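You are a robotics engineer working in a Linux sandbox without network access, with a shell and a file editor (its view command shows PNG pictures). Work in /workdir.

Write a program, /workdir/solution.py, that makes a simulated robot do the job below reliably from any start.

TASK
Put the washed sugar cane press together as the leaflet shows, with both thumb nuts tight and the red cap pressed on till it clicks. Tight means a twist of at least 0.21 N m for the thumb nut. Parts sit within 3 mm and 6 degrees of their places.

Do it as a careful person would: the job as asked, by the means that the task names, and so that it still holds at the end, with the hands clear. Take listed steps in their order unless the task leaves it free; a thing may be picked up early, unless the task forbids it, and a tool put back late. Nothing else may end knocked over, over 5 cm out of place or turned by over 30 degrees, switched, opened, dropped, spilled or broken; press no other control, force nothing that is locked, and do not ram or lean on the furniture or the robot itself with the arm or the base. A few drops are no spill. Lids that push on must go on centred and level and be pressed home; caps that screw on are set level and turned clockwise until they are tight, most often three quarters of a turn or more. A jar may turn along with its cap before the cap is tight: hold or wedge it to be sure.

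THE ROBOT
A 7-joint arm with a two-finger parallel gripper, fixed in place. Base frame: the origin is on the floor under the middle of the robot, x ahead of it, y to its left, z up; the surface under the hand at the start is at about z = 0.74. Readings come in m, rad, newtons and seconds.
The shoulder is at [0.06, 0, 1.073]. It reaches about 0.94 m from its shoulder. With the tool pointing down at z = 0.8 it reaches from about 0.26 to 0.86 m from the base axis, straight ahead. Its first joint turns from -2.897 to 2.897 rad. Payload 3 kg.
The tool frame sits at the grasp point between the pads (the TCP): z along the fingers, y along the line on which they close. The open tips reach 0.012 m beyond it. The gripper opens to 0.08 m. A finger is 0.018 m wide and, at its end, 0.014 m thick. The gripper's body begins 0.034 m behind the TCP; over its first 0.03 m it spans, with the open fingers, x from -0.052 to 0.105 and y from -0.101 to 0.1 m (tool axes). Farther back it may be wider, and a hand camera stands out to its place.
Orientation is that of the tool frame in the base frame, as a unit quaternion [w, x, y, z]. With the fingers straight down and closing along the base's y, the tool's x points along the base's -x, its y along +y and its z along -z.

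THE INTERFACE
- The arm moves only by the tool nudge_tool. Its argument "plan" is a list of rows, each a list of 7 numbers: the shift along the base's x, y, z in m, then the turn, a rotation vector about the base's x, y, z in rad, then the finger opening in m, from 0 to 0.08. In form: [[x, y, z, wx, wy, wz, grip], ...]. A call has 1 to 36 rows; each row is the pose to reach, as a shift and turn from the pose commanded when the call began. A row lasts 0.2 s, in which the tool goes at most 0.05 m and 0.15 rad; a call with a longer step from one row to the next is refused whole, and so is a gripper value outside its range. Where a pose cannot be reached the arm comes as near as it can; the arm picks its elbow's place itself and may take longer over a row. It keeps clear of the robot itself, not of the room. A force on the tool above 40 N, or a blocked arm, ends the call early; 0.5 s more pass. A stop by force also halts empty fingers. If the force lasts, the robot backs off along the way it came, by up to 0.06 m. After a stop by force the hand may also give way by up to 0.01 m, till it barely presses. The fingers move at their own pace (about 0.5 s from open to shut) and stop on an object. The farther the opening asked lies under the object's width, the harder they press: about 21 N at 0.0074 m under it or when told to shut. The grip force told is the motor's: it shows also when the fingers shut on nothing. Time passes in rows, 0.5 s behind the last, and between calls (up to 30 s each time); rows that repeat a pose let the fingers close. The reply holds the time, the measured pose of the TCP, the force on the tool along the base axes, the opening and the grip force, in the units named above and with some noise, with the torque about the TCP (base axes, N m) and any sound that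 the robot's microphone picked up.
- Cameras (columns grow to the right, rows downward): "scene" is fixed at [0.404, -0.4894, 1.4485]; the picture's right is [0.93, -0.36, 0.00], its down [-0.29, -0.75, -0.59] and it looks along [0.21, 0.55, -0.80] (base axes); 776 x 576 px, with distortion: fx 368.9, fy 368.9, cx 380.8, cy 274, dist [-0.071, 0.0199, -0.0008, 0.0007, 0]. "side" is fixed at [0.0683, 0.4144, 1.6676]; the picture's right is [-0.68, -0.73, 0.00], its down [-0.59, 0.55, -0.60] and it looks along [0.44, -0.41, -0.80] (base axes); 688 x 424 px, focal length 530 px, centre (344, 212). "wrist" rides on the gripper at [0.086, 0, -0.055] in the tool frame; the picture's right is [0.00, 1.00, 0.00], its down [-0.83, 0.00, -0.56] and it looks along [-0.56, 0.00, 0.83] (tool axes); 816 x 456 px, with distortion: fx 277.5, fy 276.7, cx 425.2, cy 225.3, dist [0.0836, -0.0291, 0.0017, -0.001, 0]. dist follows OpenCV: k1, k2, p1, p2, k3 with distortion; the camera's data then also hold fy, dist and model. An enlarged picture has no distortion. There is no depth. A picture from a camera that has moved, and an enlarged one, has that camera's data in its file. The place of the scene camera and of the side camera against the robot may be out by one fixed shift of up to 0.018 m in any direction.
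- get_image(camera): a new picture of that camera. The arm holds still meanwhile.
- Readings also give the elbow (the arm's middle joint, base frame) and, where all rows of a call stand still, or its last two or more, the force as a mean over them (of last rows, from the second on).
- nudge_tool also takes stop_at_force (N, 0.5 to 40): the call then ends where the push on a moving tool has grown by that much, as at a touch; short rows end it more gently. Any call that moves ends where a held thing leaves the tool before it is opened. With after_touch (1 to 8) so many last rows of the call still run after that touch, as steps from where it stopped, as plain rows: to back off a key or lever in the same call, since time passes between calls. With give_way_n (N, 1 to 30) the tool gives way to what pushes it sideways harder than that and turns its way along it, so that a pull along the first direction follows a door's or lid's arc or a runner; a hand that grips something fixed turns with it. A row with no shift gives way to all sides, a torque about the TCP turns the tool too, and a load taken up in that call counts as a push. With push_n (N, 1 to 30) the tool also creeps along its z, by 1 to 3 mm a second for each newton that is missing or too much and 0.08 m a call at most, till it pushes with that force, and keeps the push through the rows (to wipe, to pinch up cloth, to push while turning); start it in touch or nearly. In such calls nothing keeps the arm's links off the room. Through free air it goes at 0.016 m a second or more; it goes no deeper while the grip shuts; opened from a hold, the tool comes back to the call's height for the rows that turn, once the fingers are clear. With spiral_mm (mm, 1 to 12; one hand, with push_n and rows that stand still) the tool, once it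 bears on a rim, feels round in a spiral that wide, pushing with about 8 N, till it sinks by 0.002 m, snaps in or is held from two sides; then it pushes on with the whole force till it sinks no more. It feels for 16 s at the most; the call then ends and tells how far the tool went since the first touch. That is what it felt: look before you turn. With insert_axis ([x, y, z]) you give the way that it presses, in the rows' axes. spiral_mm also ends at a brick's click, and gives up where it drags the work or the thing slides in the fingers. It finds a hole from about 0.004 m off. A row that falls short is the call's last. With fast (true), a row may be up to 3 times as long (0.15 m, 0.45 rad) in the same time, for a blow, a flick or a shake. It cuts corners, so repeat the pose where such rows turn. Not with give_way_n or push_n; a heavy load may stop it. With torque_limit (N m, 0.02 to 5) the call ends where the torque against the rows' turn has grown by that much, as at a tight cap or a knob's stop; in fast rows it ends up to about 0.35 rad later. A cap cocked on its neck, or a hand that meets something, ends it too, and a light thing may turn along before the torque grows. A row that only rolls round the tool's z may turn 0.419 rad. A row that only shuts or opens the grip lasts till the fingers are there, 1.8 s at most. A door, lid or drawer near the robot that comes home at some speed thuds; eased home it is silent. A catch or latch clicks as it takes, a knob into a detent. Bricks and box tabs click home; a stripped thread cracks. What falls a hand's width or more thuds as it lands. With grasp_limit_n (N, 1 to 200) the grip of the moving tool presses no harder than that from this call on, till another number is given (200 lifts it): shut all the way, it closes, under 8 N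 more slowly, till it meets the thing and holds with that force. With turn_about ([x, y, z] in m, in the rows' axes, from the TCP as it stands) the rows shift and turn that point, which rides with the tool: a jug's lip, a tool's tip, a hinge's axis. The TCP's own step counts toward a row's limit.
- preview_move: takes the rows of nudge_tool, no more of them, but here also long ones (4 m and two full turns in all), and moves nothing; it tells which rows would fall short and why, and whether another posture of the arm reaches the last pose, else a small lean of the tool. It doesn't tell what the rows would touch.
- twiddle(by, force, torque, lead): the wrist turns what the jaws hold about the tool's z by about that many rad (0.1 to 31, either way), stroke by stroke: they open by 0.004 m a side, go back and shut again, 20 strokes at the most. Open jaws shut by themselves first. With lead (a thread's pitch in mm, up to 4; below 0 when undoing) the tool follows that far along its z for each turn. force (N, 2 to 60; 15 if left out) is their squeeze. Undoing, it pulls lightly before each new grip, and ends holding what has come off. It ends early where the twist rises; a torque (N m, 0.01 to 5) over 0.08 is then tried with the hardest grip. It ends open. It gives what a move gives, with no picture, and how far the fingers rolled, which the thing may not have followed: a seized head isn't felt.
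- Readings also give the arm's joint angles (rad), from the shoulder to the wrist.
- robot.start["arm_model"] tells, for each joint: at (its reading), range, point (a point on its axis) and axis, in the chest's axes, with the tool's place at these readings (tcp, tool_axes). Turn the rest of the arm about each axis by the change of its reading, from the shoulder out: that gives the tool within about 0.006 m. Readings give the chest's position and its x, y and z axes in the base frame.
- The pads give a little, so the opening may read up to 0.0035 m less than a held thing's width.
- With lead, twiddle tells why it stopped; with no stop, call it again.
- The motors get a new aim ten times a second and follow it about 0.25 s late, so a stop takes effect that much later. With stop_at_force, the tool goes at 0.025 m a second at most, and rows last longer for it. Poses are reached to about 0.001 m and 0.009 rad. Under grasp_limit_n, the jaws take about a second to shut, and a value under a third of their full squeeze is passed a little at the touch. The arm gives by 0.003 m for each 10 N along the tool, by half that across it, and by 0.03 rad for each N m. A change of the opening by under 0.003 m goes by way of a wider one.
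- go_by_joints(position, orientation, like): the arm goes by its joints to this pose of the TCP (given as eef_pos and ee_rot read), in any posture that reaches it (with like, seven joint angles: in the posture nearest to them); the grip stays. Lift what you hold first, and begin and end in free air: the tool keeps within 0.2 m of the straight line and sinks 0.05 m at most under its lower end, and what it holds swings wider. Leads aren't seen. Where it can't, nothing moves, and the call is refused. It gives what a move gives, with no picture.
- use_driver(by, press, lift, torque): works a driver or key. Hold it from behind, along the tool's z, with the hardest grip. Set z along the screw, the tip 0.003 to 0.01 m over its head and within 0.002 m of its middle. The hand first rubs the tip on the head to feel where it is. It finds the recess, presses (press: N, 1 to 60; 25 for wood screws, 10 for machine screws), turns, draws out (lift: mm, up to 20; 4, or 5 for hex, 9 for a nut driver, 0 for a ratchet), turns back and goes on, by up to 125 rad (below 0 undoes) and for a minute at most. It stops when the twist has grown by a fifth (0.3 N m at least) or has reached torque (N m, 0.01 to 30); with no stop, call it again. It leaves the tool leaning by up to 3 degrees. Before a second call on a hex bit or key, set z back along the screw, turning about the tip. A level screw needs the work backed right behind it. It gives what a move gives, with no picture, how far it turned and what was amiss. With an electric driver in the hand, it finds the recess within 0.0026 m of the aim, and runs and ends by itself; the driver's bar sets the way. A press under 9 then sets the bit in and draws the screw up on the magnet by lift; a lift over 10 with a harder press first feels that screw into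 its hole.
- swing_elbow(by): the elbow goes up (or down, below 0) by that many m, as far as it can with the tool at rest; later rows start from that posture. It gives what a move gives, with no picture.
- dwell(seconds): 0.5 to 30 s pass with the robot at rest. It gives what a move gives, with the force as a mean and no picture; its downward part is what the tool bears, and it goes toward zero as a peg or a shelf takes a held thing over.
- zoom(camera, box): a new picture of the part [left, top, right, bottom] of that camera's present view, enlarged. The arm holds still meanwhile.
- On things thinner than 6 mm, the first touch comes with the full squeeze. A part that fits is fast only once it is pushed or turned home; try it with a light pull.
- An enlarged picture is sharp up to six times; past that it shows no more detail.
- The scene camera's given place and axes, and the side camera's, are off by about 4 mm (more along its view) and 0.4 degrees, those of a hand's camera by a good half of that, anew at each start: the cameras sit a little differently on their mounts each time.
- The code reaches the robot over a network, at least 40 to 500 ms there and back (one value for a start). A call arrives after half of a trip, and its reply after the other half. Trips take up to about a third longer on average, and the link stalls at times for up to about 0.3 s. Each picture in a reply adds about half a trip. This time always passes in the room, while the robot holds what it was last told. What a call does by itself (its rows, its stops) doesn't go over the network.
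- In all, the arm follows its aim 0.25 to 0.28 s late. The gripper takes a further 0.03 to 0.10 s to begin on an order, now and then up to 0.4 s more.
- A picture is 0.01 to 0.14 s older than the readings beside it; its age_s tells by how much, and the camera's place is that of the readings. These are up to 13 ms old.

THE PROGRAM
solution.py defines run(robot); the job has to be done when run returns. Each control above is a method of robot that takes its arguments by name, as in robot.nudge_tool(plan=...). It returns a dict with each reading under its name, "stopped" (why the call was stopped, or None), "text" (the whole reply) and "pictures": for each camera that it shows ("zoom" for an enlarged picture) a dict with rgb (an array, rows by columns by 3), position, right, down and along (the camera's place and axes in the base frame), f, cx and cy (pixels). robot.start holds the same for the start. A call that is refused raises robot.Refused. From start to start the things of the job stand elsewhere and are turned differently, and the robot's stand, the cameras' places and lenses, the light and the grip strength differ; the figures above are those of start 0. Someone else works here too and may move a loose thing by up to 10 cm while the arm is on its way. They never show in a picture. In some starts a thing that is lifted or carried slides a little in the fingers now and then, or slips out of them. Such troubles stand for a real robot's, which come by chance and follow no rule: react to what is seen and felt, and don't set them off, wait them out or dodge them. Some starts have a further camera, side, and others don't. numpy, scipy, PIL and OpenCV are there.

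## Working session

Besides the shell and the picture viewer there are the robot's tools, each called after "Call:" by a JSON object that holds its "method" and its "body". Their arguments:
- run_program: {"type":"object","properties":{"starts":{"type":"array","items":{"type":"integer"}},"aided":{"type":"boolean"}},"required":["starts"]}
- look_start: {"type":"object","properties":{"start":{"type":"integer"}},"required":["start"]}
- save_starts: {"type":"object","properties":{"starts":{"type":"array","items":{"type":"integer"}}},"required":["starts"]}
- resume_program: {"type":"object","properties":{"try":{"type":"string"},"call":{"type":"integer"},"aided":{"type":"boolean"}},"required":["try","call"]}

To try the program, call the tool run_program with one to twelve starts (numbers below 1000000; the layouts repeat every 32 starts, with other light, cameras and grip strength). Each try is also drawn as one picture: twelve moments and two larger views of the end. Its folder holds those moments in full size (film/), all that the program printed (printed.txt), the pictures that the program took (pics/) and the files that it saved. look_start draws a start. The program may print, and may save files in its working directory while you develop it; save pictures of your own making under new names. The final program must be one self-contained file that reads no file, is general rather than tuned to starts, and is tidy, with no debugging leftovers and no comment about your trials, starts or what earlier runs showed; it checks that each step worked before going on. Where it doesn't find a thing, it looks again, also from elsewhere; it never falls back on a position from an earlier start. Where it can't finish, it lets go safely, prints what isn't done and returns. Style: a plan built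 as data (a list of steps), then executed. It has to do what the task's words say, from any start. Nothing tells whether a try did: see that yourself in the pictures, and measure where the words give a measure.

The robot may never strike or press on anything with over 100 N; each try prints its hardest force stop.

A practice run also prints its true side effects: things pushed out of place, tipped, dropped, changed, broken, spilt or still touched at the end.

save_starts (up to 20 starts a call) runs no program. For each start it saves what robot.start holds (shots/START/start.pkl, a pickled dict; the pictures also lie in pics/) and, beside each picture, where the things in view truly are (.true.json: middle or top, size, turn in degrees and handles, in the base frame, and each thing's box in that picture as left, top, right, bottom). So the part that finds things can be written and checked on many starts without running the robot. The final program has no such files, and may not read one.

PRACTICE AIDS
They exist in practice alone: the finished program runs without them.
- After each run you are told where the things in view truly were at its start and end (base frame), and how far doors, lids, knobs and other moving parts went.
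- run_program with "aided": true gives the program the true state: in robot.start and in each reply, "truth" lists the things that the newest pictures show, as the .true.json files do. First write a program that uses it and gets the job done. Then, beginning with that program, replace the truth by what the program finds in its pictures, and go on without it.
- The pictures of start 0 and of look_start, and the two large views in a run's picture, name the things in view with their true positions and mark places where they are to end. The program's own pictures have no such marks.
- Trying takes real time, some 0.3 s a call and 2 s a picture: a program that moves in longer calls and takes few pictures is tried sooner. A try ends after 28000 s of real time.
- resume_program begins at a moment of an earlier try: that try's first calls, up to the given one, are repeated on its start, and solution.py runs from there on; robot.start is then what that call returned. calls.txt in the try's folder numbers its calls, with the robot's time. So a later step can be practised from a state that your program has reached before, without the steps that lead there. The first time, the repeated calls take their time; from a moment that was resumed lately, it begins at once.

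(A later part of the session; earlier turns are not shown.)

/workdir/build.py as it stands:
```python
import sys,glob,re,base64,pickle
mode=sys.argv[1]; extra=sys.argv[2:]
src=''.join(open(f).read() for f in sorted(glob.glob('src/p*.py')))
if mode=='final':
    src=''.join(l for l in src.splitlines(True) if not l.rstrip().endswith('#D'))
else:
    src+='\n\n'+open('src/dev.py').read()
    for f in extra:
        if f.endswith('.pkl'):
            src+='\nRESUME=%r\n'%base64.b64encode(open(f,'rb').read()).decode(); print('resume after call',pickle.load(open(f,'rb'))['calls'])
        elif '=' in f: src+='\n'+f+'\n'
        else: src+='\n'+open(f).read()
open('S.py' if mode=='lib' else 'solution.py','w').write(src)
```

```bash
cd /workdir && cat src/p5_plan.py
```

```text
# ---------------------------------------------------------------- planning motions

CRUISE = 146.0    # the grasp point's height at which empty fingers pass over all loose parts
MARGIN = 18.0     # kept round the hand and its load on the way


@dataclass
class Grip:
    tool: np.ndarray          # the tool's pose in the part's frame
    width: float
    opening: float
    cost: float


def above(place, height):
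    return shift(z=height) @ place


def hover(tool):
    return above(tool, max(CRUISE - tool[2, 3], 60))


def limbs(tool):
    """Points along the wrist and the forearm."""
    middle = wrist(tool)
    along, length = unit(middle - SHOULDER), min(norm(middle - SHOULDER), 719)
    part = (327 ** 2 - 393 ** 2 + length ** 2) / (2 * length)
    elbow = SHOULDER + part * along + np.sqrt(max(327 ** 2 - part ** 2, 0)) * unit((0, 0, 1) - along * along[2])
    return np.vstack([np.linspace(tool[:3, 3] - 207 * tool[:3, 2], middle, 3), np.linspace(middle, elbow, 8)])


class Room:
    """The things that the hand has to keep clear of."""

    def __init__(self, things):
        self.things = things
        self.cloud = np.vstack([thing.cloud for thing in things])
        self.tree = KDTree(self.cloud[::3])

    def without(self, thing):
        return Room([other for other in self.things if other is not thing])

    def near(self, solids, place):
        """How near these solids, set at a place, come to any thing, up to 30 mm."""
        x, y, z = carry(inv(place), self.cloud[self.cloud[:, 2] > lowest(solids, place) - 30]).T
        nearest = 30.0
        for solid in solids:
            close = (z > solid[5] - nearest) & (z < solid[6] + nearest) \
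                & (abs(x - solid[0]) < solid[2] + solid[4] + nearest) & (abs(y - solid[1]) < solid[3] + solid[4] + nearest)
            nearest = outside(solid, np.column_stack([x[close], y[close], z[close]])).min(initial=nearest)
            if nearest < 0:
                break
        return nearest

    def clearance(self, tool, opening):
        joints = limbs(tool)
        arm = min(self.tree.query(joints, distance_upper_bound=100)[0].min(), joints[:, 2].min()) - 62
        return min(self.near(PALM + fingers(opening), tool), arm)

    def admits(self, tool, opening):
        """The clearance of a hand that comes straight down to a pose; below 0 if it cannot."""
        if tilt(tool @ DOWN) > 52 * DEG or lowest(fingers(opening), tool) < 1 or lowest(PALM, tool) < 4 \
                or not all(reachable(above(tool, height)) for height in (0, 60, 120)):
            return -1.0
        room = self.clearance(tool, opening)
        return room if room < 0 else min(room, *(self.clearance(above(tool, up), opening) for up in (12, 30)))

    def route(self, start, end, opening, load=None, floor=0.0):
        """Poses from start to end that rise no more than needed. load is (shape, pose in the tool)."""
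        def spare(tool):
            room = min(self.clearance(tool, opening), lowest(PALM + fingers(opening), tool) + 6)
            if load:
                solids, place = load[0].solids, tool @ load[1]
                room = min(room, self.near(solids, place), carry(place, load[0].cloud)[:, 2].min() + 6)
            return min(room - MARGIN, tool[2, 3] - floor)

        path = [start] + between(start, end)
        for index, tool in enumerate(path):
            while tool[2, 3] < 450 and (lack := -spare(tool)) > 0:
                tool = above(tool, max(lack, 6))
            path[index] = tool
        heights, steps = np.array([tool[2, 3] for tool in path]), np.arange(len(path))
        heights = (heights - 22 * np.maximum(abs(steps - steps[:, None]) - 1, 0)).max(axis=1)
        path = [within_reach(above(tool, height - tool[2, 3])) for tool, height in zip(path, heights)]
        return [path[0], *path, path[-1], end, end]

    def grips(self, thing, leans, serves=None, enough=6):
        """The ways to grip a thing where it lies, the best first; leans count from its own axis."""
        shape, choices = thing.shape, []
        stations = shape.stations if len(leans) > 1 else shape.stations[:1]
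        for (height, width), offset, lean, spin in product(stations, shape.offsets, leans, shape.spins):
            sag = 12 * abs(np.cos(lean)) + 9 * abs(np.sin(lean)) - 12
            grip = shift(0, offset, height + sag * (height < 30)) @ turn(z=spin * DEG) @ turn(y=-lean) @ DOWN
            tool = thing.place @ grip
            slant, askew = tilt(tool @ DOWN), abs(tool[2, 1])
            if slant < 52 * DEG and askew < 0.45 and reachable(tool) and (not serves or serves(grip)):
                choices.append((slant / (15 * DEG) + 8 * askew + awkward(tool) + (offset / 22) ** 2, grip, width))
        others, itself, found = self.without(thing), Room([thing]), []
        for cost, grip, width in sorted(choices, key=lambda choice: choice[0]):
            if sum(each.cost < cost + 1.5 for each in found) >= enough:
                break
            for play in (18, 8, 5):
                tool, opening = thing.place @ grip, min(width + play, 80)
                if itself.near(PALM + fingers(opening), tool) > 1 and (room := others.admits(tool, opening)) > 1.5:
                    found.append(Grip(grip, width, opening, cost + 14 / room + 10 / play))
        return sorted(found, key=lambda grip: grip.cost)

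    def best_place(self, places, grip, opening):
        """Of the places for a part, the one that a hand with this grip serves best."""
        def cost(place):
            return awkward(place @ grip) + 20 / max(self.admits(place @ grip, opening) + 1, 0.1)
        return min(places, key=cost)

    def parking(self, thing, grip, rest, spots, suits):
        """A free place on the table where a thing can be left by this grip and that suits the next one."""
        others = self.without(thing)
        size = norm(carry(rest, thing.shape.cloud)[:, :2], axis=1).max()
        free = np.min([other.distance(spots + (0, 0, z)) for other in others.things for z in (5, 50)], axis=0) - size
        costs = norm(spots - thing.place[:3, 3], axis=1) + 6 * np.maximum(45 - free, 0)
        for index in [index for index in np.argsort(costs) if free[index] > -0.4 * size][:150:5]:
            places = [upright(*spots[index][:2], yaw) @ rest for yaw in np.arange(0, 360, 20) * DEG]
            places.sort(key=lambda place: awkward(place @ grip.tool))
            places = (place for place in places if others.near(thing.shape.solids, place) > 14
                      and others.admits(place @ grip.tool, grip.opening) > 8)
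            for place in islice(places, 0, 6, 2):
                moved = Thing(thing.kind, place)
                if suits(Room([*others.things, moved]), moved):
                    return place
        return None


STRAIGHT = (0.0,)
SLANTED = np.arange(-50, 51, 5) * DEG
ANY_LEAN = np.arange(-180, 180, 10) * DEG


def direct(room, thing, seats, enough=3):
    """The grips from straight above that also serve one of the seats, if any are given."""
    def serves(grip):
        return not seats or any(reachable(seat @ grip) for seat in seats)
    return room.grips(thing, STRAIGHT, serves, enough) if tilt(thing.place) < 10 * DEG else []


def detour(room, thing, seats, spots):
    """A move (thing, grip, place to leave it at) that brings a thing nearer to a direct grip, or None."""
    for grip in room.grips(thing, SLANTED)[:4]:
        place = room.parking(thing, grip, np.eye(4), spots, lambda *moved: direct(*moved, seats, 1))
        if place is not None:
            return thing, grip, place
    for grip in room.grips(thing, ANY_LEAN)[:4] if tilt(thing.place) > 60 * DEG else ():
        rest = thing.shape.rests[1] @ turn(z=-heading(-thing.place[2, :2]))
        place = room.parking(thing, grip, rest, spots, lambda room, moved: room.grips(moved, SLANTED, enough=1))
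        if place is not None:
            return thing, grip, place
    return None


def next_move(room, thing, seats, spots):
    """What to take next, by which grip, and where to leave it; no place if it can go to its seat."""
    for grip in direct(room, thing, seats):
        return thing, grip, None
    if move := detour(room, thing, seats, spots):
        return move
    neighbours = [other for other in room.things if other is not thing and not other.fixed and other.shape.stations
                  and other.distance(thing.cloud).min() < 110]
    neighbours.sort(key=lambda other: (not room.without(other).grips(thing, ANY_LEAN, enough=1), -other.shape.height))
    for other in neighbours:
        if move := detour(room, other, [], spots[thing.distance(spots) > 140]):
            return move
    raise Trouble(f"the hand finds no way to grip the {thing.kind}")
```

```bash
cd /workdir && cat src/p6_job.py
```

```text
# ---------------------------------------------------------------- the job

@dataclass
class Step:
    kind: str
    at: tuple                 # where the part's axis stands in the press
    entry: float              # the height of its foot when it first meets the press
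    foot: float               # the height of its foot when it is home
    action: str = "set_in"
    phase: float = 0.0        # its turn against the press, in degrees
    every: float = 10.0       # the turn after which it fits again


PLAN = [
    Step("strainer", DRAIN, 51, 41),
    Step("bushing", FRONT, 56, 42),
    Step("bushing", LEFT, 56, 42),
    Step("bushing", RIGHT, 56, 42),
    Step("short roller", LEFT, 64, 46),
    Step("short roller", RIGHT, 64, 46),
    Step("long roller", FRONT, 64, 46),
    Step("plate", (0, 0), 171, 121, every=360),
    Step("nut", POSTS[0], 142.5, 133, "screw_on"),
    Step("nut", POSTS[1], 142.5, 133, "screw_on"),
    Step("gear", FRONT, 171, 133, "key_on", phase=0, every=30),
    Step("gear", LEFT, 153, 133, "key_on", phase=21, every=30),
    Step("gear", RIGHT, 153, 133, "key_on", phase=9, every=30),
    Step("crank", FRONT, 171, 147, "key_on", phase=210, every=360),
    Step("cap", FRONT, 171, 162, "press_on"),
]
FURNISHINGS = ("carton", "leaflet", "holder")
NUT_TORQUE = 0.3
ATTEMPTS = 5


class Job:
    def __init__(self, robot):
        self.arm = Arm(robot)
        self.press = None
        self.things = []
        self.surveys = 0
        self.held = None          # the thing in the fingers
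        self.hold = np.eye(4)     # the tool's pose in that thing's frame
        self.width = 0.0          # the gap of the fingers on it

    # ------------------------------------------------------------ moving

    @property
    def room(self):
        return Room([thing for thing in self.things if thing is not self.held])

    def move(self, poses, opening=None, **options):
        stopped = self.arm.follow(poses, opening, **options)
        if self.held and self.arm.gap < self.width - 4:
            lost, self.held = self.held, None
            self.things.remove(lost)
            raise Trouble(f"the {lost.kind} slipped out of the fingers")
        return stopped

    def travel(self, tool, opening=None, floor=CRUISE):
        arm = self.arm
        for _ in range(2):
            if self.held:
                path = self.room.route(arm.aim, tool, arm.gap, (self.held.shape, inv(self.hold)))
            else:
                path = self.room.route(arm.aim, tool, max(arm.gap, opening or 0), floor=floor)
            stopped = self.move(path, opening)
            if not stopped:
                return
            if arm.winding < 1.2:
                break
            arm.unwind()
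        raise Trouble(f"the arm was held up on its way ({stopped})")

    def feel_down(self, depth, force, step=1.5):
        """Lower the tool until it meets something; tells if it did."""
        rows = [above(self.arm.aim, -down) for down in np.linspace(0, depth, int(abs(depth) / step) + 2)[1:]]
        return bool(self.move(rows, stop_at_force=force))

    def rise(self):
        self.move([within_reach(above(self.arm.aim, max(30, 210 - self.arm.aim[2, 3])))])

    # ------------------------------------------------------------ looking

    def find_press(self):
        """Find the press, and with it the camera's true place on the hand."""
        arm = self.arm
        views = [View(picture) for picture in arm.reply["pictures"].values()]
        for bearing in (0, 35, 70, -35, -70, None):
            mark, place = max(map(spot_press, views), key=lambda fit: fit[0])
            log('press', mark, ps(place))  #D
            if mark > 0.5 and self.measure_press(place):
                return
            if bearing is not None:
                target = SHOULDER * (1, 1, 0) + 560 * turn(z=bearing * DEG)[:3, 0]
                self.move([within_reach(above(arm.aim, max(350 - arm.aim[2, 3], 0)))])
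                self.move(between(arm.aim, viewpoint(target, bearing * DEG, 22 * DEG, 450)), 80)
                views = [arm.picture(), arm.picture("scene")]
        raise Trouble("the press is nowhere to be seen")

    def measure_press(self, place):
        arm = self.arm
        self.press = Thing("press", place, fixed=True)
        self.things = [self.press]
        bed, views = carry(place, ring(70, 55, -25)[:, :3]), []
        for roll, slant, distance in ((-80, 22, 320), (-80, 26, 185), (10, 26, 185), (55, 14, 330),
                                      (100, 26, 185), (190, 26, 185)):
            tool = viewpoint(bed.mean(axis=0), azimuth(place) + roll * DEG, slant * DEG, distance)
            self.travel(within_reach(tool), 80, floor=CRUISE if views else 280)
            views.append(arm.zoom(bed, 15))
        self.press.place, fix, support = calibrate(place, views)
        if support > 0.45:
            arm.fix = fix
        return support > 0.45

    def survey(self):
        """Look the whole table over afresh, each time from other places."""
        frame, views = self.press.place, []
        askew, aside = ((0, 0), (25, 50), (-25, -50))[self.surveys % 3]
        self.surveys += 1
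        for x, y in ((-130, -390), (-130, -130), (-130, 130), (-130, 390), (80, 390), (80, 130), (80, -130), (80, -390)):
            target = carry(frame, np.array([[x, y + aside, 0.0]]))[0]
            tools = [viewpoint(target, heading(frame[:3, 0]) + askew * DEG, slant * DEG, 400) for slant in range(10, 51, 8)]
            self.travel(next(filter(reachable, tools), within_reach(tools[0])), 80, floor=280)
            views.append(self.arm.picture())
        known = [thing for thing in self.things if thing.fixed]
        wanted = Counter([*FURNISHINGS, *(step.kind for step in PLAN)]) - Counter(thing.kind for thing in known)
        self.things = known + Chart(frame, BENCH, views).search(wanted, known)
        trace_survey(self, views)  #D

    def screens(self, thing):
        return [(other.place, other.shape.solids) for other in self.things
                if other is not thing and apart(other.place, thing.place) < 200]

    def inspect(self, thing):
        """Measure a loose thing where it lies."""
        shape, start = thing.shape, thing.place
        view = self.arm.zoom(thing.cloud, 14)
        pivot = upright(*thing.cloud.mean(axis=0)[:2], heading(start[:3, 1]))
        if tilt(start) > 60 * DEG or shape.period > 1:
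            yaws = np.concatenate([span(12.5, 2.5), span(12.5, 2.5) + 180])
        else:
            yaws = span(30 if shape.period else 0, 2.5)
        places = grid_of(start, pivot, span(11, 1.2), span(11, 1.2), turns=[turn(z=yaw * DEG) for yaw in yaws])
        place, support = best_fit(shape, places, [view], 1.2, (3, 3, 0, 0, 0, 0.1 * (len(yaws) > 1)),
                                  inv(start) @ pivot, self.screens(thing))
        trace_fit('inspect', view, shape, start, place, support)  #D
        if support < 0.48:
            raise Trouble(f"the {thing.kind} is not where it was seen")
        thing.place = place

    def measure_hold(self):
        """Find out if the held thing has moved in the fingers."""
        arm, shape = self.arm, self.held.shape
        view = arm.zoom(carry(arm.tool @ inv(self.hold), shape.core), 10)
        tool = view.reported @ inv(MOUNT)
        start, screens, spin = tool @ inv(self.hold), [(tool, fingers(arm.gap))], 0.03 * bool(shape.period)
        places = grid_of(start, tool, span(6, 1), (0,), span(8, 1), [turn(y=lean * DEG) for lean in span(12, 2)])
        place, support = best_fit(shape, places, [view], 1.0, (3, 0.3, 2, 0.005, 0.06, spin), self.hold, screens)
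        trace_fit('hold', view, shape, start, place, support, tool)  #D
        if support < 0.45:
            raise Trouble(f"the {self.held.kind} does not sit in the fingers as it should")
        sideways, _, along = tool[:3, :3].T @ (place - start)[:3, 3]
        if np.ptp(shape.core, axis=0).max() < 70 and abs(sideways) < 2.5 and norm(turn_between(start, place)[:2]) < 3 * DEG:
            # One picture tells a small thing's distance less well than the grasp does.
            slid = pose((along + 0.67 * sideways) * tool[:3, 2]) @ start
            place = refine(shape, slid, [view], (0, 0, 2, 0, 0, spin), (1, 0.7, 0.5), tool, screens)[0]
            log('   kept', tool[:3, :3].T @ (place - start)[:3, 3])  #D
        self.hold = inv(place) @ tool

    def measure_shaft(self, step):
        """The turn of the hexagon on a roller's shaft against the press."""
        shape = SHAPES["long shaft" if step.at == FRONT else "short shaft"]
        start = self.press.place @ upright(*step.at, z=46)
        top = carry(start, shape.cloud)
        screens = [(thing.place, thing.shape.solids) for thing in self.things if thing.fixed and thing.kind == "gear"]
        places = grid_of(start, start, span(1.5, 0.5), span(1.5, 0.5), span(1, 1),
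                         [turn(z=yaw * DEG) for yaw in span(30, 3)])
        for facing in (0, 70, -70):
            self.travel(within_reach(viewpoint(top.mean(axis=0), azimuth(start) + facing * DEG, 26 * DEG, 110)), 80)
            view = self.arm.zoom(top, 5)
            place, support = best_fit(shape, places, [view], 0.5, (1, 1, 1, 0, 0, 0.1), screens=screens)
            trace_fit('shaft', view, shape, start, place, support)  #D
            if support > 0.6:
                break
        return heading((inv(self.press.place) @ place)[:3, 0])

    def seated(self, thing, seat):
        """Look if a part sits in its seat."""
        shape = thing.shape
        thing.place = seat
        view = self.arm.zoom(carry(seat, shape.core), 10)
        yaws = span({"gear": 30, "crank": 12}.get(thing.kind, 0), 3)
        places = grid_of(seat, seat, span(1, 1), span(1, 1), np.arange(-3, 26), [turn(z=yaw * DEG) for yaw in yaws])
        place, support = best_fit(shape, places, [view], 1.0, (0.3, 0.3, 3, 0.02, 0.02, 0.1 * bool(shape.period)),
                                  screens=self.screens(thing))
        trace_fit('check', view, shape, seat, place, support, self.press.place)  #D
        if support > 0.5:
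            thing.place = place
        return support > 0.5 and norm((place - seat)[:3, 3]) < 3 and tilt(place) < 5 * DEG

    # ------------------------------------------------------------ taking and leaving

    def pick(self, thing, grip):
        arm = self.arm
        tool = thing.place @ grip.tool
        clear = thing.cloud[:, 2].max() - lowest(fingers(grip.opening), tool) + 4
        path = between(arm.aim, above(tool, clear))
        self.move(path + path[-1:], grip.opening)
        arm.settle(tool, 0.8)
        if self.feel_down(arm.tool[2, 3] - tool[2, 3], 6, step=4) and arm.tool[2, 3] > tool[2, 3] + 2.5:
            raise Trouble(f"the fingers met something on their way down to the {thing.kind}")
        arm.grip(0)
        if abs(arm.gap + 0.5 - grip.width) > 3:
            arm.grip(grip.opening)
            raise Trouble(f"the fingers did not close on the {thing.kind}")
        self.held, self.width, self.hold = thing, arm.gap, inv(thing.place) @ arm.tool
        closing = self.hold[:3, 1]
        self.hold[:3, 3] -= closing * (closing @ (self.hold - grip.tool)[:3, 3])

    def poise(self, place):
        """Bring the held thing to a place, exactly."""
        self.travel(above(place, 10) @ self.hold)
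        self.measure_hold()
        self.move([above(place, 3) @ self.hold, place @ self.hold, place @ self.hold])
        self.arm.settle(place @ self.hold, 0.5, inv(self.hold))

    def let_go(self, play=8):
        arm = self.arm
        self.held.place, self.held = arm.tool @ inv(self.hold), None
        self.move([arm.aim] * 2, self.width + 1.5 + play)
        self.move([above(arm.aim, 5), above(arm.aim, 15), above(arm.aim, 35)])

    def park(self, place):
        thing = self.held
        self.poise(above(place, 5))
        self.feel_down(10, 3, step=1)
        self.let_go(12)
        thing.place = place

    @property
    def spots(self):
        """Places on the table that may serve to leave a part at."""
        x, y = np.meshgrid(np.arange(-210, 170, 20.0), np.arange(-500, 501, 20.0))
        spots = carry(self.press.place, np.column_stack([x.ravel(), y.ravel(), 0 * x.ravel()]))
        return spots[abs(norm((spots - SHOULDER)[:, :2], axis=1) - 550) < 150]

    def fetch(self, kind, seats):
        """Get a part into the fingers by a grip that serves its seat."""
        loose = [thing for thing in self.things if thing.kind == kind and not thing.fixed]
        if not loose:
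            raise Trouble(f"no {kind} was found")
        wanted = min(loose, key=lambda thing: (not direct(self.room, thing, seats, 1), apart(thing.place, self.press.place)))
        measured = None
        for _ in range(14):
            thing, grip, place = next_move(self.room, wanted, seats, self.spots)
            log(' grip', thing.kind, ts(thing.place @ grip.tool), grip.tool[:3, 3], grip.opening, grip.cost, place is not None and ps(place))  #D
            tool = hover(thing.place @ grip.tool)
            if norm((tool - self.arm.aim)[:3, 3]) > 6 or norm(turn_between(tool, self.arm.aim)) > 6 * DEG:
                self.travel(tool, grip.opening)
            if measured is not thing:
                self.inspect(thing)
                measured = thing
                continue
            self.pick(thing, grip)
            if place is None:
                return
            self.park(place)
            measured = None
        raise Trouble(f"the {kind} could not be brought into a good grip")

    # ------------------------------------------------------------ seating parts

    @property
    def height(self):
        """How high the held thing's foot is."""
        return (self.arm.tool @ inv(self.hold))[2, 3]

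    def swivel(self, angle, lift=0.0):
        """Turn the held thing about its own axis."""
        place = above(self.arm.aim, lift) @ inv(self.hold)
        shares = [*np.linspace(0, 1, int(abs(angle) / 0.06) + 2), 1]
        self.move([place @ turn(z=angle * share) @ self.hold for share in shares])

    def sink(self, goal, beyond, swivels=(), feel_round=True):
        """Lower the held thing's foot to a height, feeling for the way in where it catches."""
        for angle in (0, *swivels):
            if angle:
                self.swivel(angle * DEG, lift=1.5)
            self.feel_down(self.height - goal + beyond, 8)
            for _ in range(2 * feel_round):
                if self.height > goal + 2:
                    self.move([self.arm.aim] * 3, push_n=10, spiral_mm=3.5)
            log(' height', self.height, goal)  #D
            if self.height < goal + 2:
                return
        raise Trouble(f"the {self.held.kind} did not go in")

    def set_in(self, step, seat):
        self.poise(above(seat, step.entry - step.foot + 3))
        self.sink(step.foot, 3, swivels=(0.7, -1.4))
        self.let_go()

    def screw_on(self, step, seat):
        arm = self.arm
        self.poise(above(seat, step.entry - step.foot + 3))
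        self.feel_down(self.height - step.foot, 5, step=1)
        log(' height', self.height, step.foot)  #D
        roll = arm.reply["joint angles"][6]
        for _ in range(6):
            arm.call("twiddle", by=31, force=15, torque=NUT_TORQUE, lead=1.25)
            if tight := "torque asked for" in arm.reply["text"]:
                break
        arm.aim, self.held = arm.tool, None
        back = roll - arm.reply["joint angles"][6]
        self.move([above(arm.aim, 15), above(arm.aim, 35)], arm.gap)
        self.move([arm.aim @ turn(z=back * share) for share in np.linspace(0, 1, 9)[1:]])
        if not tight:
            raise Trouble("the nut did not come tight")

    def key_on(self, step, seat):
        """Slip a part on its hexagon, turn it with the roller to where it belongs, and lower it home."""
        corner = 30 * DEG if step.kind == "crank" else 0
        askew = wrap(self.shaft + corner - heading((inv(self.press.place) @ seat)[:3, 0]), 60 * DEG)
        log(' askew', np.degrees(askew))  #D
        self.poise(above(seat, step.entry - step.foot + 3) @ turn(z=askew))
        keyed = 148 if step.kind == "gear" else 152
        self.sink(keyed - 0.7, -0.7, swivels=(8, -16, 24, -32))
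        if self.height > step.foot + 2:
            self.swivel(wrap(heading(seat[:3, 0]) - heading((self.arm.tool @ inv(self.hold))[:3, 0])), lift=0.3)
            self.sink(step.foot, 3, swivels=(10, -20, 25), feel_round=step.kind == "crank")
        self.let_go(6)

    def press_on(self, step, seat):
        arm = self.arm
        self.poise(above(seat, step.entry - step.foot + 3))
        arm.sounds = ""
        self.sink(step.foot + 1.5, 2)
        for force in (22, 34):
            if "snap" not in arm.sounds and "click" not in arm.sounds:
                self.feel_down(3 + 0.4 * force, force, step=1)
        log(' height', self.height, step.foot)  #D
        if "snap" not in arm.sounds and "click" not in arm.sounds:
            raise Trouble("the cap did not click")
        self.move([arm.tool])
        self.let_go()

    def carry_out(self, step):
        seats = [self.press.place @ upright(*step.at, (step.phase + yaw) * DEG, step.foot)
                 for yaw in np.arange(0, 360, step.every)]
        self.arm.unwind()
        if step.action == "key_on":
            self.shaft = self.measure_shaft(step)
        self.fetch(step.kind, seats)
        thing = self.held
        seat = self.room.best_place([seat for seat in seats if reachable(seat @ self.hold)] or seats, self.hold, self.width + 8)
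        getattr(self, step.action)(step, seat)
        if not self.seated(thing, seat):
            raise Trouble(f"the {step.kind} does not sit in its place")
        thing.fixed = True

    def put_down(self):
        """Leave what the fingers hold on the table."""
        self.rise()
        if self.held:
            thing = self.held
            thing.place = self.arm.tool @ inv(self.hold)
            grip = Grip(self.hold, self.width, min(self.width + 14, 80), 0)
            self.park(self.room.parking(thing, grip, np.eye(4), self.spots, lambda *moved: True))

    def do(self, step):
        for _ in range(ATTEMPTS):
            try:
                return self.carry_out(step)
            except Trouble as trouble:
                print(f"{step.kind}: {trouble}")
                log('TROUBLE', trouble)  #D
                trace_scene(self)  #D
                self.put_down()
                self.survey()
        raise Trouble(f"the {step.kind} could not be fitted")


def run(robot):
    job = Job(robot)
    resume(job)  #D
    job.find_press()
    job.survey()
    for step in PLAN:
        if skip(job, step): continue  #D
        job.do(step)
    job.rise()
```

```bash
cd /workdir && python3 build.py dev && python3 -c "import solution" && ls runs | tail -20
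```

```text
009_start0
009_start10
009_start11
009_start12
009_start15
009_start2
010_start10
010_start14
010_start15
010_start2
010_start3
010_start5
010_start7
010_start9
011_start7
012_start7
013_start7
014_start0
014_start14
014_start7
```

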